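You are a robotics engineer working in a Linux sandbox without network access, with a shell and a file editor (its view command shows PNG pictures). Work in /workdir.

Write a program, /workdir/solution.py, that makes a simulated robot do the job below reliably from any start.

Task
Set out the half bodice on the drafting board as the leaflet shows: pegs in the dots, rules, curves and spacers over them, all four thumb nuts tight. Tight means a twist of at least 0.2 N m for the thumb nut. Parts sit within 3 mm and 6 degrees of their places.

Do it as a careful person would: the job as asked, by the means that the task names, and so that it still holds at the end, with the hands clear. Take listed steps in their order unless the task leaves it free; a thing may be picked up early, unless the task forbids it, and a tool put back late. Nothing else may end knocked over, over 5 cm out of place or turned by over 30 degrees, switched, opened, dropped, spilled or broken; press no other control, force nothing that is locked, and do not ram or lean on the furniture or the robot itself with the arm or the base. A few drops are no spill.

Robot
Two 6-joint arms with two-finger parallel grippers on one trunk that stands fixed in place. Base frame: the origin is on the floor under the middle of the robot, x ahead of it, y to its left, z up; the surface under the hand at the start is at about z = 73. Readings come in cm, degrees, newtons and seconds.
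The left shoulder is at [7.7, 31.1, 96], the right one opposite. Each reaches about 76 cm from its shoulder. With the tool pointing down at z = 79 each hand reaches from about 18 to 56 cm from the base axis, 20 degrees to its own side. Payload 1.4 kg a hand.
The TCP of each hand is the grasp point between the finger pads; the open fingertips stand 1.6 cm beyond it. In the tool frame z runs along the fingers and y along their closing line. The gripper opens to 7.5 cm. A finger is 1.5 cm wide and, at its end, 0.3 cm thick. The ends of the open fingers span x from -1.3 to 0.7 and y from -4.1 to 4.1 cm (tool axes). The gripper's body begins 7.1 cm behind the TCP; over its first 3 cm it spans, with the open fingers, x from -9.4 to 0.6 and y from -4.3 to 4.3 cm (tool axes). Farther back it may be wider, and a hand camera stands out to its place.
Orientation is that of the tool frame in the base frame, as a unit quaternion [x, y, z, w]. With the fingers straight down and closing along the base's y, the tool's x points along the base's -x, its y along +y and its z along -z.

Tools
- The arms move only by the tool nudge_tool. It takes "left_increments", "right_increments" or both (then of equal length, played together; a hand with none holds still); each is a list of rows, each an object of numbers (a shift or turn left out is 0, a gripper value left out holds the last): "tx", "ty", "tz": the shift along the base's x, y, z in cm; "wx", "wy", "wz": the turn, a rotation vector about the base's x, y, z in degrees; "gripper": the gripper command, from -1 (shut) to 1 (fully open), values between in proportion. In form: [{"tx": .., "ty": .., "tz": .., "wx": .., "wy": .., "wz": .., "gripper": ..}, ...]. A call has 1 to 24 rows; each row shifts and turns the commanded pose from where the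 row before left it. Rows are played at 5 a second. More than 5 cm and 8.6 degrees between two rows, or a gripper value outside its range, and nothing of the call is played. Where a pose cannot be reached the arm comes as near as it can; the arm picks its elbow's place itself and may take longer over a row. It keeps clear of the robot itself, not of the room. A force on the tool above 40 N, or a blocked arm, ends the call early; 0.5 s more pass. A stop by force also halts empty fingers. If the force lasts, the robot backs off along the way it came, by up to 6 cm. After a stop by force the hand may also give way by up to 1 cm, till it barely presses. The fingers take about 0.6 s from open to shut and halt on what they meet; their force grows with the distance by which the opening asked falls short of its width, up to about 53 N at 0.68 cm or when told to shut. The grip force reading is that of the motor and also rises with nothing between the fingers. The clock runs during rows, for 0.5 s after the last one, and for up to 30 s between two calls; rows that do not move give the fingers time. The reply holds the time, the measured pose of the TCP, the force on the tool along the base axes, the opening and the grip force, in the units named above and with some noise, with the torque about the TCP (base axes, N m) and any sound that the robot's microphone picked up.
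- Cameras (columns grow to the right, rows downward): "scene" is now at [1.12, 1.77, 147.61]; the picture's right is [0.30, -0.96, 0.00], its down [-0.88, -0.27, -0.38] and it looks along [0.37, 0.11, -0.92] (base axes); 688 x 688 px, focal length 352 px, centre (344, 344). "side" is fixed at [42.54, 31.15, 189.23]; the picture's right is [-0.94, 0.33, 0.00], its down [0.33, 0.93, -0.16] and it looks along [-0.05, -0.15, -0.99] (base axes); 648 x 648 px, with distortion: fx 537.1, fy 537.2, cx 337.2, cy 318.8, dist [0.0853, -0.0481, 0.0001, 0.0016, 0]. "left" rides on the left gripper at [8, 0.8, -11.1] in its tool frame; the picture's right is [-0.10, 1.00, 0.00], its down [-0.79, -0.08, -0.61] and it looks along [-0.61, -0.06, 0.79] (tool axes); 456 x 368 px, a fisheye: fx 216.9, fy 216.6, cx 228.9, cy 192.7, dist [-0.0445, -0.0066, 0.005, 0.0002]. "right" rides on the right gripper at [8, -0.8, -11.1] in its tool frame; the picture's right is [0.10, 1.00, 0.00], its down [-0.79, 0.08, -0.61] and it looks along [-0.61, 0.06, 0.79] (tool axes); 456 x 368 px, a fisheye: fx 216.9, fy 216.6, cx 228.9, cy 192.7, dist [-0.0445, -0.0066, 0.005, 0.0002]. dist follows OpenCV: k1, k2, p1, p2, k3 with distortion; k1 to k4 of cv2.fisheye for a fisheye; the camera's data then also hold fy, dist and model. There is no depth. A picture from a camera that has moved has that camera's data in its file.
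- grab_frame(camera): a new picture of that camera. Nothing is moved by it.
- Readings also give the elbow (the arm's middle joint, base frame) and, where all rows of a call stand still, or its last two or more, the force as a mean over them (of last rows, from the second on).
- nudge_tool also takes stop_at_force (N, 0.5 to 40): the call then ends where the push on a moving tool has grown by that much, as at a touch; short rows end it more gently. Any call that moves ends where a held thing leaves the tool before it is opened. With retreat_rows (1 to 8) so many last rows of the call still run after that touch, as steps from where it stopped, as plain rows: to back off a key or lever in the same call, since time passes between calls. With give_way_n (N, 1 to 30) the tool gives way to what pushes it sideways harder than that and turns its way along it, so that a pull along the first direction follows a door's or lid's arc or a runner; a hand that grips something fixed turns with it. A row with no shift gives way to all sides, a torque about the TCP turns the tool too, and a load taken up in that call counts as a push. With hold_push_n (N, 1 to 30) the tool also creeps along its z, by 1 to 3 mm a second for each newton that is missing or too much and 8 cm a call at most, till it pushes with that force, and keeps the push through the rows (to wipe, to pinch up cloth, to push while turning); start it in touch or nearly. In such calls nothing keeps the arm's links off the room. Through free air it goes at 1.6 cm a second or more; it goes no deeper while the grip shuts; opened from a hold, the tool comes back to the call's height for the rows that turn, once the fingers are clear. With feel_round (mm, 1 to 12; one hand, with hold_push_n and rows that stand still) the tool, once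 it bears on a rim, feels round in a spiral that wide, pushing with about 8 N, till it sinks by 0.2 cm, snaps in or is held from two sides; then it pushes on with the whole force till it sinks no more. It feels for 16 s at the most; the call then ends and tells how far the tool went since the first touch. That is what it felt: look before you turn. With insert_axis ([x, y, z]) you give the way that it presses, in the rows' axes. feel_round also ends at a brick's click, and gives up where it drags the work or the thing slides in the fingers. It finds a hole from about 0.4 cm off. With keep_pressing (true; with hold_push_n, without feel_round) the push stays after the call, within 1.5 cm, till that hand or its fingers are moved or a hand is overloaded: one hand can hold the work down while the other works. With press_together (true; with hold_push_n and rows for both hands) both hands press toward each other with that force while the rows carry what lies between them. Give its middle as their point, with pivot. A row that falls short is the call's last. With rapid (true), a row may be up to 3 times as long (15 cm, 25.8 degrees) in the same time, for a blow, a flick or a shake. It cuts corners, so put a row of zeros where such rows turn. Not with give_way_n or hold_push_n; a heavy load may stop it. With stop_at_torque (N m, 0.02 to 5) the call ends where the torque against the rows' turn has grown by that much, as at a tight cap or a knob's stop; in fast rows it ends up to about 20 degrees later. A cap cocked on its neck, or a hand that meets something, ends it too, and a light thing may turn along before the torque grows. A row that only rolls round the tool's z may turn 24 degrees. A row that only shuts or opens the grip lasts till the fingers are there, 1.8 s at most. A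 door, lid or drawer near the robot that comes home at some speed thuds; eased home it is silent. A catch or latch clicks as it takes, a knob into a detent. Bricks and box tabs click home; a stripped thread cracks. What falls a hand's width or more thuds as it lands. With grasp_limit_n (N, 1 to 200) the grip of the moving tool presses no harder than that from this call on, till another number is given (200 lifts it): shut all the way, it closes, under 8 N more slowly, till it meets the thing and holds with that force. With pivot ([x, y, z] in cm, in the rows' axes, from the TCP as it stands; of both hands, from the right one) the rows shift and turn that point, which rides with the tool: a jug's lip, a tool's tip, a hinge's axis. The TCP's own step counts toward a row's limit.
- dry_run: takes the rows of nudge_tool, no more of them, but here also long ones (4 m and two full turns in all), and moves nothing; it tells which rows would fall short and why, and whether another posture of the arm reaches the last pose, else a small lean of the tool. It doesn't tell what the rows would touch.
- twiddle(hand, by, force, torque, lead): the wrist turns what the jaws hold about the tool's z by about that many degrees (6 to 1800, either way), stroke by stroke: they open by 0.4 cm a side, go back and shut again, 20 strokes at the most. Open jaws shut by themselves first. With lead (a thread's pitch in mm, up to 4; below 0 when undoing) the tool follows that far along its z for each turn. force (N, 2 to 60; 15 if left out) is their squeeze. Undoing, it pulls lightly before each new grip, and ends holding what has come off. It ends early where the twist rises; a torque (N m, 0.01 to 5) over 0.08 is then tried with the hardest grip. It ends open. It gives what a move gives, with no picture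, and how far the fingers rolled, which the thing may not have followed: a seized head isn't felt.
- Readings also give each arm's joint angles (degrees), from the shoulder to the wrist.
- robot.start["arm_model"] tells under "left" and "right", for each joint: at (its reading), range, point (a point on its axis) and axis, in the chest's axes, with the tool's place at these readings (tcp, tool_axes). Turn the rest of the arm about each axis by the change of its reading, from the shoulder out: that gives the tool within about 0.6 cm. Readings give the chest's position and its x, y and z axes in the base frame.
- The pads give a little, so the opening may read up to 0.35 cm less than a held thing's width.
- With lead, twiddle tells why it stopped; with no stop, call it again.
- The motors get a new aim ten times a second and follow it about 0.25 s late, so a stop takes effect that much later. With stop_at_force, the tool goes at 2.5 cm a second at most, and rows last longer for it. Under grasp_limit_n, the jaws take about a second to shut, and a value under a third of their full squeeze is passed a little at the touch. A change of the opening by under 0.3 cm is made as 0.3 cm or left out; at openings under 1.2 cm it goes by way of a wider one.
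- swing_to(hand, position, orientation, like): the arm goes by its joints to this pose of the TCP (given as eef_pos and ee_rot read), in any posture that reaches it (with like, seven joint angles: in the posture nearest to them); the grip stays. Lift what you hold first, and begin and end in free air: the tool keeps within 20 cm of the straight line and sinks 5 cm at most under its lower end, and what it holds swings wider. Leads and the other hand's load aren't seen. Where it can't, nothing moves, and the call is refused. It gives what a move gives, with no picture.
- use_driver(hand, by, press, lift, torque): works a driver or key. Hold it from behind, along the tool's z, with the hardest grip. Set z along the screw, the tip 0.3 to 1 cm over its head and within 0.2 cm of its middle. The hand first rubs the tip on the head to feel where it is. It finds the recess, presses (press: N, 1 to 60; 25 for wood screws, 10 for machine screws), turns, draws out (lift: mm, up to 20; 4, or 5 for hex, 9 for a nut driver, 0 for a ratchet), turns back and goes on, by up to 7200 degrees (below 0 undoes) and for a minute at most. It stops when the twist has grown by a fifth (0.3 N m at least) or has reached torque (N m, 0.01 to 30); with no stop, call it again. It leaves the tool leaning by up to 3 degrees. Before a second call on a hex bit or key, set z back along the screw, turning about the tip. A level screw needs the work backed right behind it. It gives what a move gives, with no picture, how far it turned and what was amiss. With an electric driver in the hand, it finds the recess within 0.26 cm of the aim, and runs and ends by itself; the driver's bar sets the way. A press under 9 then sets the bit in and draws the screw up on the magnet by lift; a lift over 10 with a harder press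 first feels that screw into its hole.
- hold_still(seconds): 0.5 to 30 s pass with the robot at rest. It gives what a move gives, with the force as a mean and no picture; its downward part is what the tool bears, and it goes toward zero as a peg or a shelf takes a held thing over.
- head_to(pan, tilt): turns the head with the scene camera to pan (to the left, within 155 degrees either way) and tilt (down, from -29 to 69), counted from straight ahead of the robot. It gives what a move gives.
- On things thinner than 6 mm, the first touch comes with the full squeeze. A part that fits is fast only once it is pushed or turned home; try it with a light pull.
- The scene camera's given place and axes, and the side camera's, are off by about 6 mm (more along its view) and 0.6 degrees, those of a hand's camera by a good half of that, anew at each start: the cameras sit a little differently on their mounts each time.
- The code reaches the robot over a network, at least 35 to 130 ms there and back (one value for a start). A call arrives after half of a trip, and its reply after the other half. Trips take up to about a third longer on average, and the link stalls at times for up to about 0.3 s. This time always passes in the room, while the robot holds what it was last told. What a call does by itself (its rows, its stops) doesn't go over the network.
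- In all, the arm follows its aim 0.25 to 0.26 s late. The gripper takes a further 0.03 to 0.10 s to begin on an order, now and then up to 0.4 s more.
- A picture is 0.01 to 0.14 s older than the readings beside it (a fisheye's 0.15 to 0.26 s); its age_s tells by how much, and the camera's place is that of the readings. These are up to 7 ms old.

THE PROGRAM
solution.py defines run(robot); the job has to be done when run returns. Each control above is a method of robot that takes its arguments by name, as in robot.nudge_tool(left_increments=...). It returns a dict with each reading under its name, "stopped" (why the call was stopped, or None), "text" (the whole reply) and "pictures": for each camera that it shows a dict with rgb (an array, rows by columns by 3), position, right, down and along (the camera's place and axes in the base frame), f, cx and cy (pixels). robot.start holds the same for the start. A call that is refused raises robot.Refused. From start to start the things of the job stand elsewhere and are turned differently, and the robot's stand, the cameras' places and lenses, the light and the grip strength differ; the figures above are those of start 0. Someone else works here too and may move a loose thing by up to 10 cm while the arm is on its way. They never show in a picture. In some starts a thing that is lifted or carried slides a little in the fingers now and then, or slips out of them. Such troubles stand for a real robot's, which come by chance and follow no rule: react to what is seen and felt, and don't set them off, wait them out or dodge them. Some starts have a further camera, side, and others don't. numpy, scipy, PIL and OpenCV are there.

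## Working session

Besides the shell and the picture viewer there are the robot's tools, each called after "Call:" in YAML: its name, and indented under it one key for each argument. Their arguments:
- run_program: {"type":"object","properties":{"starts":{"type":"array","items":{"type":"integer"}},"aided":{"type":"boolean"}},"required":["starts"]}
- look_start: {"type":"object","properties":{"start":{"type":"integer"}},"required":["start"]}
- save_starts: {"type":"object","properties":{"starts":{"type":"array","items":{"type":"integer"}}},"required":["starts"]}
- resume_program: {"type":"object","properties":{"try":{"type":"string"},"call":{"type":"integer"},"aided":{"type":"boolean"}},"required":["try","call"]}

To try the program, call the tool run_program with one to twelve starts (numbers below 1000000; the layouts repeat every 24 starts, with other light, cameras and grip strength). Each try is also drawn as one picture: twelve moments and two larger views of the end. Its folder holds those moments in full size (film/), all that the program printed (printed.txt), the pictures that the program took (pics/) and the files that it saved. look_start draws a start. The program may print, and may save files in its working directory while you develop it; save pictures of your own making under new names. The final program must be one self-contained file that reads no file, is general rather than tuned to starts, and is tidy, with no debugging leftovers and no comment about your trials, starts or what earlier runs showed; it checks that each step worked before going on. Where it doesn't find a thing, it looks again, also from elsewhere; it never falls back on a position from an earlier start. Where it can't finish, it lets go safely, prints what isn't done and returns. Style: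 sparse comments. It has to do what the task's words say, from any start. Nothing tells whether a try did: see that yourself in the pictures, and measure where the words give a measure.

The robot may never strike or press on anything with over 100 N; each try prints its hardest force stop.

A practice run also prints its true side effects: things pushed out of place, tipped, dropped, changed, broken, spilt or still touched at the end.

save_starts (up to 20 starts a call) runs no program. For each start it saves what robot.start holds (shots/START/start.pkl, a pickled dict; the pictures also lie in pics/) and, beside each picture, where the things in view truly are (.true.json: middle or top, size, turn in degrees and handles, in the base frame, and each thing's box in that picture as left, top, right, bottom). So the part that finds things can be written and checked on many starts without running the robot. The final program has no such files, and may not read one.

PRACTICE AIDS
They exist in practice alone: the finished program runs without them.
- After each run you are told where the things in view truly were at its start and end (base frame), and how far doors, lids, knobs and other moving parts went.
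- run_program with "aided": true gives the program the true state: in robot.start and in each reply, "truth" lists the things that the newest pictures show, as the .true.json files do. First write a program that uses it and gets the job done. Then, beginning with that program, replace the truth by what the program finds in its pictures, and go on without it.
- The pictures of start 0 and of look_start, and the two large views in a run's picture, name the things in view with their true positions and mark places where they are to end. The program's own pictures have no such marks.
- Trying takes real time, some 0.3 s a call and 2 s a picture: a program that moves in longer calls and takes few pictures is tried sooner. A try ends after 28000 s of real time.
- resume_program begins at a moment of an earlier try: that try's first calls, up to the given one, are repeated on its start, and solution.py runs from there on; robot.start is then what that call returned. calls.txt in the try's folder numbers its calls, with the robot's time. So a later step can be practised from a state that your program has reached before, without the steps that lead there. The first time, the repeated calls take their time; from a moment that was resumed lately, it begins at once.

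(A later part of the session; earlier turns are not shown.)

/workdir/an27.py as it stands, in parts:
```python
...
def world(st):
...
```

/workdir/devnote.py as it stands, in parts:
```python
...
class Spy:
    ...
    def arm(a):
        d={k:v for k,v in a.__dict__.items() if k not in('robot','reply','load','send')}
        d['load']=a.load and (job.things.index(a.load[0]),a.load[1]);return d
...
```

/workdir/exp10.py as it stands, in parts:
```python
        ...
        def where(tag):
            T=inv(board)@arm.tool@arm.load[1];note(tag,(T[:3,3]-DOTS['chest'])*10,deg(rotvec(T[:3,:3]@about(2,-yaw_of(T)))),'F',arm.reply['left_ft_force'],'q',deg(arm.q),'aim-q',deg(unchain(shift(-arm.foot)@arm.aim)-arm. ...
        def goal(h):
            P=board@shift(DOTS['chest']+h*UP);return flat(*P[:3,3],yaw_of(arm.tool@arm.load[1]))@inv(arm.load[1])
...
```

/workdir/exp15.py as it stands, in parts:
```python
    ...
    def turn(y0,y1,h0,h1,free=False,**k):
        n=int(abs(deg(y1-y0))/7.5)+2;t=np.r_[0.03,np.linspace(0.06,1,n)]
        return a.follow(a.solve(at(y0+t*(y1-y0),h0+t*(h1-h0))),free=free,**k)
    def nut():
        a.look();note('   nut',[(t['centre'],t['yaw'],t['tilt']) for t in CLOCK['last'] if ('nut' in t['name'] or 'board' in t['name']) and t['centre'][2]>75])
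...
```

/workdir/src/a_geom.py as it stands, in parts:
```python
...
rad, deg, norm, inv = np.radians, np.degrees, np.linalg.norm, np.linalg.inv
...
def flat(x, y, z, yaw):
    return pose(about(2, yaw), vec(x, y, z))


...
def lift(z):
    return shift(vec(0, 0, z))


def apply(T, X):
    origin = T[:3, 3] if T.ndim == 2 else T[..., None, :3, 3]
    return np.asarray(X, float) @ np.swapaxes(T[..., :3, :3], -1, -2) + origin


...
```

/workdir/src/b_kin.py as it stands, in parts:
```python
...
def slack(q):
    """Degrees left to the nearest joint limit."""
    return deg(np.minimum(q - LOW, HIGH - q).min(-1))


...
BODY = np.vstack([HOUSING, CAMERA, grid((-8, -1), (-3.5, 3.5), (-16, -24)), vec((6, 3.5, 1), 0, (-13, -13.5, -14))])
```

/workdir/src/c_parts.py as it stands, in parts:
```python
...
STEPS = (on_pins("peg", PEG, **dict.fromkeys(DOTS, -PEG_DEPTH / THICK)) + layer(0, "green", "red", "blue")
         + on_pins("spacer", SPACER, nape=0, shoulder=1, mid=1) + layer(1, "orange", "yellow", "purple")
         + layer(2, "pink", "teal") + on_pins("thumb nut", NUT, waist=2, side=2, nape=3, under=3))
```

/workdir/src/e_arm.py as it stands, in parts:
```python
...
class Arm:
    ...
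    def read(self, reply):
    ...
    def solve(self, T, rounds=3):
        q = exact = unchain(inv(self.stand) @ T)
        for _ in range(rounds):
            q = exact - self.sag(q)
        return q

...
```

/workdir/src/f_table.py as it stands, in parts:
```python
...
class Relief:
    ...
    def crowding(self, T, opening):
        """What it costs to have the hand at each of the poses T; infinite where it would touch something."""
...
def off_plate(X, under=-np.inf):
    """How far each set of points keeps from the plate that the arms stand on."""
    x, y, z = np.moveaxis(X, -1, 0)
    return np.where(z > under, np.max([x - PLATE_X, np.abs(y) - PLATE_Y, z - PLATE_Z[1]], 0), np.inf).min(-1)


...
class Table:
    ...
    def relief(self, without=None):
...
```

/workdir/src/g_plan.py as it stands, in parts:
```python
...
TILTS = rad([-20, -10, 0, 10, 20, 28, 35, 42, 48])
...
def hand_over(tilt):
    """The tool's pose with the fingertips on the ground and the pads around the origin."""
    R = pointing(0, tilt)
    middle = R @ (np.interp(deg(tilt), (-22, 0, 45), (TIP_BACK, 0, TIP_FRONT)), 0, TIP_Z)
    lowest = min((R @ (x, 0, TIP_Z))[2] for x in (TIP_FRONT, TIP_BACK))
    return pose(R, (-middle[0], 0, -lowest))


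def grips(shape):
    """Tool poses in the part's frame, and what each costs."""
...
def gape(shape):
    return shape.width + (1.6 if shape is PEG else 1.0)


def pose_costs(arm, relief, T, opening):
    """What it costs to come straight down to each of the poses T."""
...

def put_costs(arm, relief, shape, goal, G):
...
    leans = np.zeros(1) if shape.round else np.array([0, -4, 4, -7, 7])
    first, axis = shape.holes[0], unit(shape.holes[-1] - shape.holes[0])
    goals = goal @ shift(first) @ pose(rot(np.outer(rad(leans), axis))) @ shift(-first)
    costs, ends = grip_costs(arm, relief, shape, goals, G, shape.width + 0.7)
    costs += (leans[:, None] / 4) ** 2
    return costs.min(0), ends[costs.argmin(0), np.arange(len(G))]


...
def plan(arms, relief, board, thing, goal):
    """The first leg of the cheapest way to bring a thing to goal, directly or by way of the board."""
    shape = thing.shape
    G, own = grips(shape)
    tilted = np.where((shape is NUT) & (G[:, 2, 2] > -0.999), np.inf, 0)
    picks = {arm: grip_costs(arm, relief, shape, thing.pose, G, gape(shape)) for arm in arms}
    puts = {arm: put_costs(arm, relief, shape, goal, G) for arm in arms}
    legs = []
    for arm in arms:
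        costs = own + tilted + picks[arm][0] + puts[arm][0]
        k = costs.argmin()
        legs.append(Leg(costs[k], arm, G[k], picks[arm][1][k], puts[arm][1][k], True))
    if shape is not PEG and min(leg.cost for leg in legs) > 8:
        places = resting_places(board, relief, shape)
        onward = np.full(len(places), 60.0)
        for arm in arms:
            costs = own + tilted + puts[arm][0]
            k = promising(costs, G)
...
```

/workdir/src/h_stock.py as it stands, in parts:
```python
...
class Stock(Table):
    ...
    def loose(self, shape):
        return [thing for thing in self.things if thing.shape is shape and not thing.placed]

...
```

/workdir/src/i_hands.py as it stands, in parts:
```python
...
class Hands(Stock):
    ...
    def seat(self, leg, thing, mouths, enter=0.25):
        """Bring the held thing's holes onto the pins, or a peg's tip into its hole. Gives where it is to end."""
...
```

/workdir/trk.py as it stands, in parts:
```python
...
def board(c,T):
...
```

```bash
cd /workdir; python3 - <<'E'
s=open('src/g_plan.py').read()
s=s.replace('''def put_costs(arm, relief, shape, goal, G):
    """The same for the goal, where a rule may lean on its pins so that the hand clears the plate."""
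''','''def round_nut(seat, yaw, height=0.55):
    """The tool's pose at a nut's stud, the fingertips at that height over the seat."""
    return flat(*seat[:3, 3], yaw) @ lift(height) @ hand_over(0)


def turning_room(arm, relief, seat):
    """The longest row of yaws, clockwise, through which the hand can turn a nut."""
    x, y = seat[:2, 3] - arm.foot[:2]
    yaws = np.arctan2(y, x) + rad(np.arange(110, -111, -5))
    T = round_nut(seat, yaws)
    free = np.isfinite(relief.crowding(T, gape(NUT))) & (off_plate(apply(T, BODY)) > 1.3)
    free &= np.minimum(slack(arm.solve(T)), slack(arm.solve(lift(2) @ T))) > 3
    return max((row[good] for row, good in zip(*(np.split(a, np.flatnonzero(~free)) for a in (yaws, free)))), key=len)


def put_costs(arm, relief, shape, goal, G):
    """The same for the goal. A rule may lean on its pins so that the hand clears the plate; a nut needs room to turn."""
    if shape is NUT:
        yaws = turning_room(arm, relief, goal)
        if len(yaws) < 7:
            return np.full(len(G), np.inf), G
        end = flat(*goal[:3, 3], yaws[max(len(yaws) // 2 - 6, 0)])
        return np.where(G[:, 2, 2] < -0.999, 60 / len(yaws), np.inf), np.broadcast_to(end, G.shape)
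''')
s=s.replace("    tilted = np.where((shape is NUT) & (G[:, 2, 2] > -0.999), np.inf, 0)\n","").replace("own + tilted +","own +")
open('src/g_plan.py','w').write(s)
E
cat > an29.py <<'E'
from an27 import *
for st in range(24):
    j=world(st)
    for place in STEPS[:-4]:
        t=j.loose(place.shape)[0];t.pose=j.board@place.pose;t.placed=True
    r=j.relief();print(st,[[5*(len(turning_room(a,r,j.board@p.pose))-1) for a in j.arms] for p in STEPS[-4:]],(j.board@STEPS[-4].pose)[:2,3])
E
python3 an29.py
```

```text
0 [[45, 220], [80, 85], [220, -5], [25, 30]] [42.68 -3.62]
1 [[-5, 220], [40, 220], [220, -5], [165, 160]] [ 49.52 -14.41]
2 [[0, 45], [170, 175], [220, -5], [180, 40]] [47.68 -2.72]
3 [[-5, 220], [135, 150], [220, -5], [60, 60]] [44.31 -7.53]
4 [[-5, 55], [220, 220], [220, -5], [175, 155]] [50.07 -8.29]
5 [[15, 85], [150, 155], [220, -5], [100, 90]] [45.56 -3.32]
6 [[-5, 50], [220, 220], [220, -5], [180, 160]] [49.77 -7.22]
7 [[60, 35], [150, 150], [220, -5], [105, 10]] [45.41  1.47]
8 [[40, 220], [105, 105], [220, -5], [25, 25]] [43.31 -3.13]
9 [[-5, 65], [185, 200], [220, -5], [170, 150]] [49.22 -7.71]
10 [[-5, 220], [135, 145], [220, -5], [75, 75]] [44.08 -8.82]
11 [[15, 10], [185, 180], [220, -5], [180, 20]] [48.62  0.49]
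12 [[25, 75], [150, 155], [220, -5], [80, 75]] [45.42 -2.61]
13 [[45, -5], [180, 175], [220, -5], [185, -5]] [48.22  3.89]
14 [[10, 95], [150, 155], [220, -5], [155, 90]] [45.85 -4.03]
15 [[0, 220], [100, 115], [220, -5], [20, 20]] [43.37 -7.82]
16 [[-5, 220], [130, 150], [220, -5], [35, 30]] [ 43.77 -12.92]
17 [[-5, 220], [135, 145], [220, -5], [55, 55]] [44.21 -7.53]
18 [[30, 220], [135, 140], [220, -5], [35, 35]] [43.87 -3.72]
19 [[15, 85], [150, 155], [220, -5], [100, 90]] [45.56 -3.32]
20 [[85, 50], [140, 140], [220, -5], [55, 10]] [44.11  1.27]
21 [[220, -5], [170, 155], [220, -5], [120, -5]] [46.81  8.64]
22 [[-5, 80], [180, 190], [220, -5], [180, 160]] [48.62 -8.01]
23 [[-5, 220], [135, 145], [220, -5], [40, 40]] [43.97 -8.32]
```

```bash
cd /workdir; python3 - <<'E'
s=open('src/g_plan.py').read()
old=s[s.index("def round_nut("):s.index("    leans = np.zeros(1)")]
new='''def round_nut(seat, yaw, grip, height=0.2):
    """The tool's pose round a nut that stands at that height over its seat."""
    return flat(*seat[:3, 3], yaw) @ lift(height) @ grip


def turning_room(arm, relief, seat, grip):
    """The longest row of yaws, clockwise, through which the hand can turn a nut."""
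    x, y = seat[:2, 3] - arm.foot[:2]
    yaws = np.arctan2(y, x) + rad(np.arange(100, -101, -5))
    T = round_nut(seat, yaws, grip)
    free = np.isfinite(relief.crowding(T, gape(NUT))) & (off_plate(apply(T, BODY)) > 1.3)
    free &= np.minimum(slack(arm.solve(T)), slack(arm.solve(lift(2) @ T))) > 4
    return max((row[good] for row, good in zip(*(np.split(a, np.flatnonzero(~free)) for a in (yaws, free)))), key=len)


def put_costs(arm, relief, shape, goal, G):
    """The same for the goal. A rule may lean on its pins so that the hand clears the plate; a nut needs room to turn."""
    if shape is NUT:
        rooms = [turning_room(arm, relief, goal, grip) for grip in G]
        ends = np.array([flat(*goal[:3, 3], yaws[max(len(yaws) // 2 - 6, 0)] if len(yaws) else 0) for yaws in rooms])
        strokes = np.array([80 / len(yaws) if len(yaws) > 6 else np.inf for yaws in rooms])
        return strokes + pose_costs(arm, relief, ends @ G, gape(NUT)), ends
'''
open('src/g_plan.py','w').write(s.replace(old,new))
E
cat > an29.py <<'E'
from an27 import *
for st in range(24):
    j=world(st)
    for place in STEPS[:-4]:
        t=j.loose(place.shape)[0];t.pose=j.board@place.pose;t.placed=True
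    r=j.relief();G,own=grips(NUT);o=[]
    for p in STEPS[-4:]:
        c=[(put_costs(a,r,NUT,j.board@p.pose,G)[0]+own,a) for a in j.arms];c,a=min(c,key=lambda x:x[0].min());k=c.argmin()
        o.append('%s t%.0f c%.0f %d'%(a.hand[0],deg(TILTS[k]),c[k],5*(len(turning_room(a,r,j.board@p.pose,G[k]))-1)))
    print(st,o)
E
python3 an29.py
```

```text
0 ['r t0 c2 200', 'r t0 c5 80', 'l t0 c2 200', 'l t-20 c7 85']
1 ['r t10 c3 200', 'r t0 c2 200', 'l t0 c2 200', 'l t10 c2 200']
2 ['r t10 c3 200', 'r t0 c3 165', 'l t0 c2 200', 'l t10 c3 200']
3 ['r t0 c2 200', 'r t0 c3 140', 'l t0 c2 200', 'l t-10 c6 95']
4 ['r t10 c3 200', 'r t0 c2 200', 'l t0 c2 200', 'r t10 c2 200']
5 ['r t10 c3 200', 'r t0 c3 145', 'l t0 c2 200', 'l t0 c5 100']
6 ['r t10 c3 200', 'r t0 c2 200', 'l t0 c2 200', 'r t10 c2 200']
7 ['l t10 c3 200', 'r t0 c3 140', 'l t0 c2 200', 'l t0 c4 105']
8 ['r t10 c3 200', 'r t0 c4 95', 'l t0 c2 200', 'l t-20 c7 85']
9 ['r t10 c3 200', 'r t0 c2 190', 'l t0 c2 200', 'r t10 c2 200']
10 ['r t0 c2 200', 'r t0 c3 135', 'l t0 c2 200', 'l t-10 c6 100']
11 ['l t20 c4 170', 'r t0 c3 170', 'l t0 c2 200', 'l t10 c3 200']
12 ['r t10 c3 200', 'r t0 c3 145', 'l t0 c2 200', 'l t-10 c5 110']
13 ['l t10 c3 200', 'r t0 c3 165', 'l t0 c2 200', 'l t0 c3 175']
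14 ['r t10 c3 200', 'r t0 c3 145', 'l t0 c2 200', 'l t0 c3 145']
15 ['r t0 c2 200', 'r t0 c4 105', 'l t0 c2 200', 'l t-20 c7 80']
16 ['r t0 c2 200', 'r t0 c3 140', 'l t0 c2 200', 'l t-20 c7 85']
17 ['r t0 c2 200', 'r t0 c3 135', 'l t0 c2 200', 'l t-20 c6 105']
18 ['r t10 c3 200', 'r t0 c3 130', 'l t0 c2 200', 'l t-20 c7 95']
19 ['r t10 c3 200', 'r t0 c3 145', 'l t0 c2 200', 'l t0 c5 100']
20 ['l t10 c3 200', 'r t0 c3 130', 'l t0 c2 200', 'l t-20 c6 110']
21 ['l t10 c3 200', 'l t0 c3 160', 'l t0 c2 200', 'l t0 c4 120']
22 ['r t10 c3 200', 'r t0 c2 180', 'l t0 c2 200', 'r t10 c3 200']
23 ['r t0 c2 200', 'r t0 c3 135', 'l t0 c2 200', 'l t-20 c7 90']
```

```bash
cd /workdir; awk '/PLAN the yellow/,/PLAN the purple/' runs/022_start0/notes.txt | grep -v "sight\|CHECK" | cut -c1-130 | awk '/dip|down/{print prev2; print prev1; print prev0; prev0="";prev1="";prev2=""; print; next}{prev2=prev1;prev1=prev0;prev0=$0}' | grep -v '^$'
```

```text
c596 t1033 held #596 yellow 0.97 90 [0] moved [-0.72 -0.04 -0.28] [-0.03  0.53 -0.24]
c596 t1033 board #596  0.97 71 moved [ 0.26 -0.84 -0.14]
c596 t1033 aim step [0.08 0.07 0.03] miss 0.68 over 0.57
c599 t1038 dip 0.47 [ 0.99 -0.36 -0.21  0.43  3.65 -1.6 ] [-3.2, 0.9, 1.7]
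c600 t1039 down 1.06 [-0.61 -0.07] [0.19 0.37 0.1 ] [2.9, 1.1, 3.9]
c601 t1041 down 0.77 [-0.34 -0.12] [0.35 0.19 0.08] [0.6, -1.2, 10.1]
c602 t1042 down 0.74 [-0.44 -0.29] [ 0.3   0.19 -0.02] [-0.6, 0.0, 11.8]
c610 t1051 held #610 yellow 0.91 90 [0] moved [ 0.03 -0.11  0.16] [ 0.02 -2.28 -0.12]
c610 t1051 board #610  0.97 70 moved [ 0.64 -0.88 -0.09]
c610 t1051 aim step [0.02 0.01 0.07] miss 0.26 over 0.67
c613 t1056 dip 0.40 [ 0.84 -0.38 -1.07  0.45  2.31 -1.47] [-1.3, 0.8, 1.3]
c614 t1057 down 1.03 [-0.71 -1.01] [-0.2   0.15 -0.03] [2.3, 0.8, 4.5]
c615 t1059 down 0.80 [-0.8  -1.15] [-0.3   0.2  -0.03] [1.1, -0.6, 11.0]
c616 t1061 down 0.77 [-0.87 -1.29] [-0.35  0.22 -0.03] [0.8, 1.2, 11.5]
c623 t1068 held #623 yellow 0.97 123 [0] moved [-0.02  0.01 -0.18] [-0.01  0.07  0.  ]
c623 t1068 board #623  0.97 69 moved [ 0.69 -0.37  0.04]
c623 t1068 aim step [ 0.05  0.   -0.01] miss 0.33 over 0.67
c626 t1072 dip 0.44 [ 2.89 -1.4   1.32 -0.73  4.84 -2.78] [-1.5, 1.2, 1.3]
c627 t1074 down 1.16 [0.45 0.27] [-0.17 -0.1   0.02] [2.0, 1.2, 5.5]
c628 t1075 down 0.73 [ 0.32 -0.33] [-0.17 -0.03 -0.04] [1.3, 1.8, 9.5]
c629 t1077 down 0.69 [ 0.1  -0.76] [-0.24  0.   -0.04] [-1.8, 0.2, 12.8]
c645 t1098 held #645 yellow 0.78 89 [0] moved [ 1.43 -0.15  0.51] [ 0.03 -1.71  0.27]
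c645 t1098 board #645  0.97 65 moved [ 0.95 -0.88 -0.01]
c645 t1098 aim step [-0.02  0.07  0.18] miss 0.50 over 0.74
c648 t1102 dip -0.06 [ 1.64 -0.51  0.18 -0.24  3.72 -2.41] [-4.6, 3.4, 8.6]
c655 t1109 held #655 yellow 0.88 111 [0] moved [-0.81 -0.05  0.47] [ 0.02 -1.76  0.1 ]
c655 t1109 board #655  0.99 68 moved [ 1.22 -0.84  0.02]
c655 t1109 aim step [-0.03  0.04 -0.04] miss 0.31 over 0.68
c659 t1115 dip 0.26 [ 0.45 -0.13 -1.87  1.23  1.18 -0.53] [-2.7, 2.4, 3.6]
c660 t1116 down 1.19 [0.27 0.33] [-0.18  0.13 -0.09] [2.4, 1.2, 4.6]
c661 t1118 down 0.76 [ 0.02 -0.08] [-0.05  0.06 -0.09] [1.6, 0.0, 9.4]
c662 t1120 down 0.72 [-0.07 -0.38] [-0.12  0.08 -0.  ] [-1.4, 1.3, 13.6]
c680 t1144 held #680 yellow 0.96 118 [0] moved [0.03 0.02 0.04] [ 0.01  0.07 -0.  ]
c680 t1144 board #680  0.97 66 moved [ 0.53 -0.29 -0.1 ]
c680 t1144 aim step [ 0.06  0.02 -0.08] miss 0.37 over 0.80
c683 t1149 dip 0.52 [ 2.61 -1.69  1.35 -0.69  4.95 -2.79] [-2.4, 1.4, 1.9]
c684 t1151 down 0.95 [0.39 0.86] [-0.14  0.22 -0.1 ] [1.5, 1.3, 5.4]
c685 t1152 down 0.70 [-0.02  0.13] [-0.37  0.34 -0.1 ] [-0.1, 0.1, 13.3]
c686 t1154 down 0.69 [0.1  0.18] [-0.3   0.31 -0.12] [1.5, 0.6, 14.5]
c692 t1159 held #692 yellow 0.77 95 [0] moved [ 0.42 -0.06  0.58] [ 0.06 -2.09  0.08]
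c692 t1159 board #692  0.97 66 moved [ 0.54 -0.19  0.03]
c692 t1159 aim step [ 0.04  0.05 -0.08] miss 0.38 over 0.92
c696 t1165 dip 0.26 [ 2.63 -0.69 -0.34  0.44  2.25 -1.35] [-1.8, 1.5, 5.4]
c697 t1167 down 1.06 [-0.21  0.59] [ 0.21 -0.03  0.06] [1.1, -0.6, 2.7]
c698 t1168 down 0.22 [0.96 1.5 ] [ 0.57 -0.23 -0.07] [-0.2, 2.1, 4.6]
c699 t1170 down -0.14 [0.88 1.43] [ 0.55 -0.21 -0.07] [-2.2, 2.7, 8.4]
```

```bash
cd /workdir; ls; wc -l src/*.py; cat mk.sh; cat main.py; cat devnote.py; cat ck.py
```

```text
an1.py
an10.py
an11.py
an12.py
an13.py
an14.py
an15.py
an16.py
an17.py
an18.py
an19.py
an2.py
an20.py
an21.py
an22.py
an23.py
an24.py
an25.py
an26.py
an27.py
an28.py
an29.py
an3.py
an4.py
an5.py
an6.py
an7.py
an8.py
an9.py
blob.py
cam.py
ck.py
dev.py
devnote.py
exp1.py
exp10.py
exp11.py
exp12.py
exp13.py
exp14.py
exp15.py
exp16.py
exp2.py
exp3.py
exp4.py
exp5.py
exp6.py
exp7.py
exp8.py
exp9.py
kin.py
ln.sh
main.py
mk.sh
mont.py
pics
runs
shots
solution.py
src
start0
t1.py
tab.py
trk.py
v
vn.py
  127 src/a_geom.py
   71 src/b_kin.py
  129 src/c_parts.py
  232 src/d_pic.py
  193 src/e_arm.py
  265 src/f_table.py
  151 src/g_plan.py
  124 src/h_stock.py
  175 src/i_hands.py
   41 src/j_job.py
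 1508 total
#!/bin/sh
cat src/*.py "$@" > solution.py
def run(robot):
    robot=Spy(robot)
    j=restore(Job,robot,BLOB) if 'BLOB' in globals() else Job(robot)
    try:
        if j.board is None: j.survey();checkpoint(j)
        if not hasattr(j,'empty_spots'): j.empty_spots=[]
        if not any(t.lifted for t in j.things): j.take_stock()
        for place in STEPS[sum(t.placed for t in j.things):]: j.set_out(place)
    except Exception: note('EXC',traceback.format_exc())
    keep(j)
import pickle,time,traceback,base64,zlib
np.set_printoptions(precision=2,suppress=True,linewidth=220)
NOTES=[];GRABS=[];OUT=open('notes.txt','w');CLOCK={'calls':0,'pics':0,'t':0,'truth':{}}
def note(tag,*a):
    a=list(a)
    if a and isinstance(a[0],Picture):
        p,thing,T=a[:3];NOTES.append((tag,p.number,p.place,cv2.imencode('.png',p.open)[1],thing and thing.name,None if T is None else T.copy()))
        a=['#%d'%p.number,thing.name if thing else '']+a[3:]
    print('c%d t%d'%(CLOCK['calls'],CLOCK['t']),tag,*[('%.2f'%x if isinstance(x,(float,np.floating)) else x) for x in a],file=OUT,flush=True)
def truth_note(name):
    note('TRUTH',name,[(t['centre'],t['yaw'],t['tilt']) for t in CLOCK.get('last',[]) if name in t['name']])
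class Spy:
    def __init__(s,r): s.r=r;s.start=r.start;s.Refused=r.Refused
    def __getattr__(s,n):
        f=getattr(s.r,n)
        def g(**k):
            r=f(**k);CLOCK['calls']+=1;CLOCK['t']=r.get('time_s',CLOCK['t'])
            if n=='grab_frame':
                CLOCK['pics']=CLOCK['calls'];GRABS.append(CLOCK['calls'])
                t=r.get('truth');CLOCK['last']=(t['things'] if isinstance(t,dict) else t) or []

            if r.get('stopped'):note('STOP',r['stopped'])
            for line in r.get('text','').split('\n'):
                if 'sound' in line.lower() or 'heard' in line.lower(): note('SOUND',line)
            if n=='twiddle': note('TW',[l for l in r['text'].split('\n') if not l.startswith(('left_','right_','chest','head'))])
            return r
        return g
_init=Picture.__init__
def _new(s,d): _init(s,d);s.number=CLOCK.get('pics',0)
Picture.__init__=_new
SHAPES={**{n:s for n,(s,_) in PARTS.items()},'peg':PEG,'nut':NUT,'spacer':SPACER}
CKS={}
def checkpoint(job):
    import copy
    def arm(a):
        d={k:v for k,v in a.__dict__.items() if k not in('robot','reply','load','send')}
        d['load']=a.load and (job.things.index(a.load[0]),a.load[1]);return d
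    CKS[CLOCK['calls']]=copy.deepcopy(dict(arms=[arm(a) for a in job.arms],things=[{k:v for k,v in t.__dict__.items() if k!='shape'} for t in job.things],
        job={k:v for k,v in job.__dict__.items() if k not in('robot','arms','things')}))
    note('CHECKPOINT')
def restore(cls,robot,blob):
    calls,d=pickle.loads(zlib.decompress(base64.b64decode(blob)));CLOCK['calls']=calls
    job=cls.__new__(cls);job.__dict__.update(d['job']);job.robot=robot;job.things=[];job.arms=[]
    for t in d['things']:
        x=Thing(t['name'],SHAPES[t['name']]);x.__dict__.update(t);job.things.append(x)
    for a in d['arms']:
        x=Arm.__new__(Arm);x.astray=False;x.__dict__.update(a);x.robot=robot;x.reply=robot.start
        x.load=a['load'] and (job.things[a['load'][0]],a['load'][1]);job.arms.append(x)
    return job
def keep(job):
    checkpoint(job);pickle.dump(CKS,open('cks.pkl','wb'));pickle.dump((GRABS,NOTES),open('notes.pkl','wb'))
import sys,pickle,zlib,base64
run,c=sys.argv[1],int(sys.argv[2]);d=pickle.load(open(f'runs/{run}/cks.pkl','rb'))[c]
open('blob.py','w').write('BLOB=%r\n'%base64.b64encode(zlib.compress(pickle.dumps((c,d)))).decode())
```

```bash
cd /workdir; cat src/a_geom.py src/b_kin.py src/c_parts.py
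```

```text
import cv2
import numpy as np
from scipy.optimize import least_squares
from scipy.spatial.transform import Rotation

rad, deg, norm, inv = np.radians, np.degrees, np.linalg.norm, np.linalg.inv
UP = np.array([0.0, 0.0, 1.0])


class Trouble(Exception):
    """A step did not work out."""


# ---------------------------------------------------------------- geometry (cm, radians)

def rot(v):
    return Rotation.from_rotvec(v).as_matrix()


def rotvec(R):
    return Rotation.from_matrix(R).as_rotvec()


def about(axis, angle):
    """Rotation matrices about x, y or z (0, 1, 2) for an array of angles."""
    angle = np.asarray(angle, float)
    R = np.zeros(angle.shape + (3, 3))
    i, j = (axis + 1) % 3, (axis + 2) % 3
    R[..., axis, axis] = 1
    R[..., i, i] = R[..., j, j] = np.cos(angle)
    R[..., j, i] = np.sin(angle)
    R[..., i, j] = -np.sin(angle)
    return R


def pose(R=np.eye(3), p=(0, 0, 0)):
    T = np.zeros(np.broadcast_shapes(np.shape(R)[:-2], np.shape(p)[:-1]) + (4, 4))
    T[..., :3, :3], T[..., :3, 3], T[..., 3, 3] = R, p, 1
    return T


def vec(*parts):
    return np.stack(np.broadcast_arrays(*parts), -1).astype(float)


def flat(x, y, z, yaw):
    return pose(about(2, yaw), vec(x, y, z))


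def shift(p):
    return pose(p=np.asarray(p, float))


def lift(z):
    return shift(vec(0, 0, z))


def apply(T, X):
    origin = T[:3, 3] if T.ndim == 2 else T[..., None, :3, 3]
    return np.asarray(X, float) @ np.swapaxes(T[..., :3, :3], -1, -2) + origin


def move(R, v):
    return np.einsum("...ij,...j->...i", R, np.asarray(v, float))


def yaw_of(T):
    return np.arctan2(T[..., 1, 0], T[..., 0, 0])


def lean_of(T):
    return np.arccos(np.clip(T[2, 2], -1, 1))


def levelled(T, z):
    return flat(T[0, 3], T[1, 3], z, yaw_of(T))


def wrap(a):
    return (a + np.pi) % (2 * np.pi) - np.pi


def unit(v):
    return v / (norm(v, axis=-1, keepdims=True) + 1e-12)


def between(A, B, t):
    w = rotvec(B[:3, :3] @ A[:3, :3].T)
    return pose(rot(np.outer(t, w)) @ A[:3, :3], A[:3, 3] + np.outer(t, B[:3, 3] - A[:3, 3]))


def eased(n):
    t = np.arange(1, n + 1) / n
    return t * t * (3 - 2 * t)


def pointing(yaw, tilt=0.0):
    """Tool orientation with level jaws, the fingers leaning away from the camera by tilt."""
    return about(2, yaw) @ about(1, np.pi - np.asarray(tilt))


def resample(points, step):
    """Evenly spaced points along a polyline, and its direction at each."""
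    points = np.asarray(points, float)
    s = np.r_[0, np.cumsum(norm(np.diff(points, axis=0), axis=1))]
    n = max(1, round(s[-1] / step))
    at = (np.arange(n) + 0.5) * s[-1] / n

    def point(t):
        return np.stack([np.interp(t, s, c) for c in points.T], -1)

    return point(at), unit(point(at + 0.05) - point(at - 0.05))


def ring(centre, radius, n):
    a = (np.arange(n) + 0.5) * 2 * np.pi / n
    return centre + radius * vec(np.cos(a), np.sin(a), 0), vec(-np.sin(a), np.cos(a), 0)


def joined(pairs):
    return [np.concatenate(column) for column in zip(*pairs)]


def box(half_x, half_y):
    return vec(half_x * np.array([-1, 1, 1, -1, -1]), half_y * np.array([-1, -1, 1, 1, -1]), 0)


# ---------------------------------------------------------------- the robot's build
# Joints: heading, shoulder, elbow, wrist pitch, wrist roll, spin.

SHOULDER, UPPER, FORE, WRIST, HAND = np.array(
    [[2.0, 0, 0], [0, 0, 26.4], [-6.0, 0, 24.5], [0, 0, 7.4], [4.46, 0, 16.6]])
LOW, HIGH = rad([-125, -50, 32, -83, -65, -114]), rad([125, 108, 162, 85, 65, 114])
BACKLASH = rad([0.175, 0.08, 0.03, 0.07, 0.09, 0.09])
FRICTION = rad([0.37, 1.1, 0.65, 0.6, 0.6, 0.55]) + BACKLASH
PLATE_X, PLATE_Y, PLATE_Z = 16.4, 41.5, (84.0, 86.2)
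TIP_FRONT, TIP_BACK, TIP_Z = 0.65, -0.6, 1.6
# A finger's sections: z, the x of its back edge, its thickness.
FINGER = [(1.6, -0.6, 0.25), (1.0, -1.1, 0.33), (0.3, -1.8, 0.42), (-0.5, -2.5, 0.53), (-1.3, -3.3, 0.65),
          (-2.5, -4.4, 1.1), (-4.2, -6.0, 1.7), (-7.0, -9.4, 2.5)]


def chain(q):
    """Joint axes, joint places and tool pose, from the foot of the arm."""
    R1 = about(2, q[..., 0])
    R2, R3, R4 = (R1 @ about(1, q[..., 1:k].sum(-1)) for k in (2, 3, 4))
    R5 = R4 @ about(0, q[..., 4])
    R6 = R5 @ about(2, q[..., 5])
    p2 = move(R1, SHOULDER)
    p3 = p2 + move(R2, UPPER)
    p4 = p3 + move(R3, FORE)
    p5 = p4 + move(R4, WRIST)
    axes = np.stack([R1[..., 2], R1[..., 1], R1[..., 1], R1[..., 1], R4[..., 0], R5[..., 2]], -2)
    return axes, np.stack([0 * p2, p2, p3, p4, p5, p5], -2), pose(R6, p5 + move(R6, HAND))


def jacobian(q, points):
    """How points given in the tool's frame move with each joint: points x 3 x 6."""
    axes, places, T = chain(q)
    return np.swapaxes(np.cross(axes, apply(T, points)[:, None] - places), 1, 2)


def unchain(T):
    R = T[..., :3, :3]
    w = T[..., :3, 3] - move(R, HAND)
    heading = np.arctan2(w[..., 1], w[..., 0])
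    L = about(2, -heading) @ R
    roll = -np.arcsin(np.clip(L[..., 1, 2], -1, 1))
    pitch = np.arctan2(L[..., 0, 2], L[..., 2, 2]) % (2 * np.pi)
    spin = np.arctan2(L[..., 1, 0], L[..., 1, 1])
    x = np.hypot(w[..., 0], w[..., 1]) - SHOULDER[0] - WRIST[2] * np.sin(pitch)
    z = w[..., 2] - WRIST[2] * np.cos(pitch)
    a, b = norm(UPPER), norm(FORE)
    bend = np.arccos(np.clip((x * x + z * z - a * a - b * b) / (2 * a * b), -1, 1))
    shoulder = np.arctan2(x, z) - np.arctan2(b * np.sin(bend), a + b * np.cos(bend))
    elbow = bend - np.arctan2(FORE[0], FORE[2])
    return np.stack([heading, shoulder, elbow, pitch - shoulder - elbow, roll, spin], -1)


def slack(q):
    """Degrees left to the nearest joint limit."""
    return deg(np.minimum(q - LOW, HIGH - q).min(-1))


def finger_points(opening, sections=FINGER, sides=(-1, 1)):
    return np.array([(x, side * (opening / 2 + y), z) for z, back, thick in sections for side in sides
                     for y in (0, thick) for x in np.linspace(TIP_FRONT, back, 3 if z > -1 else 5)])


def grid(*axes):
    return np.stack(np.meshgrid(*axes, indexing="ij"), -1).reshape(-1, len(axes)).astype(float)


HOUSING = grid(np.linspace(-9.4, 0.6, 5), np.linspace(-4.3, 4.3, 4), (-7.1, -10))
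CAMERA = grid((-1.5, 1.5), (-1.5, 1.5), (0, 3)) @ about(1, rad(142.3)).T + (8, 0, -11.1)
BODY = np.vstack([HOUSING, CAMERA, grid((-8, -1), (-3.5, 3.5), (-16, -24)), vec((6, 3.5, 1), 0, (-13, -13.5, -14))])


# ---------------------------------------------------------------- the kit
# The pattern is drafted in inches: u from the nape to the waist, v from the centre line outward.

TABLE, TOP, THICK = 73.0, 75.2, 0.8
BOARD = box(23.5, 15.0)
RACK = box(10.0, 1.6)
RACK_TOP = 75.0
PEG_LENGTH, PEG_IN_RACK, PEG_DEPTH = 4.6, 73.5, 1.5
GOLD, WOOD = 72, 42
# How far each hue may stray downward and upward.
HUE_GAPS = {4: (45, 20), 31: (18, 14), WOOD: (25, 20), 52: (14, 16), GOLD: (24, 30), 76: (17, 35), 170: (50, 32),
            214: (32, 26), 251: (26, 32), 300: (32, 42)}


def spot(u, v):
    return vec((np.asarray(u) - 8) * 2.54, (4.75 - np.asarray(v)) * 2.54, 0)


DOTS = dict(neck=spot(3, 0), chest=spot(9, 0), shoulder=spot(1, 7.5), mid=spot(5, 7.5), arm=spot(9, 7.5))
STUDS = dict(nape=spot(0, 3.5), under=spot(9, 9.5), side=spot(16, 8.5), waist=spot(16, 0))
STUD_HEIGHT = dict(nape=3.6, under=3.6, side=2.8, waist=2.8)
PINS = {**DOTS, **STUDS}
QUARTER = np.linspace(0, np.pi / 2, 40)
NECKLINE = spot(3 * np.cos(QUARTER), 3.5 * np.sin(QUARTER))
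ARMHOLE = spot(5 + 4 * np.sin(QUARTER), 9.5 - 2 * np.cos(QUARTER))


def drawn_lines():
    strokes = [((0, 0), (16, 0)), ((0, 0), (0, 7.5)), ((0, 7.5), (5, 7.5)), ((7, 7.5), (9, 7.5)), ((9, 0), (9, 9)),
               ((9, 9.5), (16, 8.5)), ((16, 0), (16, 8.5)), ((0.25, 4.5), (1, 7.5))]
    X, D = joined([resample([spot(*a), spot(*b)], 0.5) for a, b in strokes])
    clear = norm(X[:, None] - list(PINS.values()), axis=2).min(1) > 1.1
    return X[clear], D[clear]


LINES = drawn_lines()
DOT_RIMS = joined([ring(dot, 0.75, 14) for dot in DOTS.values()])
BOARD_RIM = resample(BOARD, 0.8)


class Slab:
    """A flat part: a band of even width along a spine, with holes. Its origin is the middle of its underside."""

    def __init__(self, hue, spine, holes, width, corner, height=THICK, collar=0.0):
        self.hue, self.width, self.height, self.collar = hue, width, height, collar
        self.round = len(spine) == 1
        self.spine, ways = (np.array(spine), vec([1], 0, 0)) if self.round else resample(spine, 0.5)
        self.home = self.spine.mean(0)
        self.spine, self.holes = self.spine - self.home, np.array(holes) - self.home
        self.headings = np.arctan2(ways[:, 1], ways[:, 0])
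        r, c = width / 2, width / 2 - corner
        arc = corner * vec(np.sin(QUARTER), -np.cos(QUARTER), 0) + (c, -c, 0)
        cap = np.vstack([arc, arc[::-1] * (1, -1, 1)])
        side = r * np.cross(ways, UP)
        loop = np.vstack([self.spine + side, apply(flat(*self.holes[-1], self.headings[-1]), cap),
                          (self.spine - side)[::-1], apply(flat(*self.holes[0], self.headings[0] + np.pi), cap)])
        self.outline, self.ways = resample(np.vstack([loop, loop[:1]]), 0.2 if self.round else 0.35)
        straight = not self.round and np.ptp(self.headings) < 0.01
        self.reversible = straight and len(holes) > 1 and norm(self.holes + self.holes[::-1]) < 0.1
        self.lopsided = straight and not self.reversible
        self.core = np.vstack([self.spine, self.holes]) + UP * height / 2

    def silhouette(self, eye):
        """The outline as seen from eye: where a wall shows, its lower edge."""
        wall = np.sum((eye - self.outline) * np.cross(self.ways, UP), 1) > 0
        return self.outline + np.outer(np.where(wall, self.collar, self.height), UP), self.ways

    def hole_rims(self):
        X, D = joined([ring(hole + UP * self.height, 0.46, 12) for hole in self.holes])
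        return X, -D


class Peg:
    hue, width, height, round, lopsided = GOLD, 0.8, PEG_LENGTH, True, False
    core = vec(0, 0, np.linspace(0.2, 4.4, 9))
    outline = ring(0, 0.4, 8)[0]
    holes = np.zeros((1, 3))

    @staticmethod
    def silhouette(eye):
        near = unit(eye * (1, 1, 0))
        right = np.cross(UP, near)
        z = np.outer(np.linspace(0.7, 3.9, 14), UP)
        a = np.linspace(-0.9, 0.9, 5)[:, None]
        out, way = np.cos(a) * near + np.sin(a) * right, np.cos(a) * right - np.sin(a) * near
        return joined([(z + 0.4 * right, 0 * z + UP), (z - 0.4 * right, 0 * z - UP),
                       (PEG_LENGTH * UP - 0.25 * out, -way), (0.25 * out, way)])


def rule(hue, *pins):
    return Slab(hue, [PINS[pins[0]], PINS[pins[-1]]], [PINS[p] for p in pins], 2.6, 0.5), pins


def curve(hue, line, *pins):
    return Slab(hue, line, [PINS[p] for p in pins], 2.4, 1.2), pins


PARTS = dict(green=rule(170, "under", "side"), red=rule(31, "shoulder", "mid", "arm"),
             blue=rule(251, "neck", "chest", "waist"), orange=rule(52, "waist", "side"),
             yellow=rule(76, "chest", "arm", "under"), purple=curve(300, NECKLINE, "neck", "nape"),
             pink=curve(4, ARMHOLE, "mid", "under"), teal=rule(214, "nape", "shoulder"))
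PEG = Peg()
SPACER = Slab(None, [0 * UP], [0 * UP], 2.2, 1.1)
NUT = Slab(GOLD, [0 * UP], [0 * UP], 2.76, 1.38, 1.4, 0.5)


class Place:
    """Where something is to end, and the mouths where it meets its pins or its hole, in the board's frame."""

    def __init__(self, name, shape, pins, level):
        self.name, self.shape = name, shape
        self.pose = shift((PINS[pins[0]] if shape.round else shape.home) + level * UP)
        tops = [0 if shape is PEG else STUD_HEIGHT.get(pin, PEG_LENGTH - PEG_DEPTH) for pin in pins]
        self.mouths = np.array([PINS[pin] for pin in pins]) + np.outer(tops, UP)


def layer(level, *names):
    return [Place(f"the {name} part", *PARTS[name], level * THICK) for name in names]


def on_pins(what, shape, **levels):
    return [Place(f"the {what} at the {pin} point", shape, [pin], level * THICK) for pin, level in levels.items()]


STEPS = (on_pins("peg", PEG, **dict.fromkeys(DOTS, -PEG_DEPTH / THICK)) + layer(0, "green", "red", "blue")
         + on_pins("spacer", SPACER, nape=0, shoulder=1, mid=1) + layer(1, "orange", "yellow", "purple")
         + layer(2, "pink", "teal") + on_pins("thumb nut", NUT, waist=2, side=2, nape=3, under=3))
```

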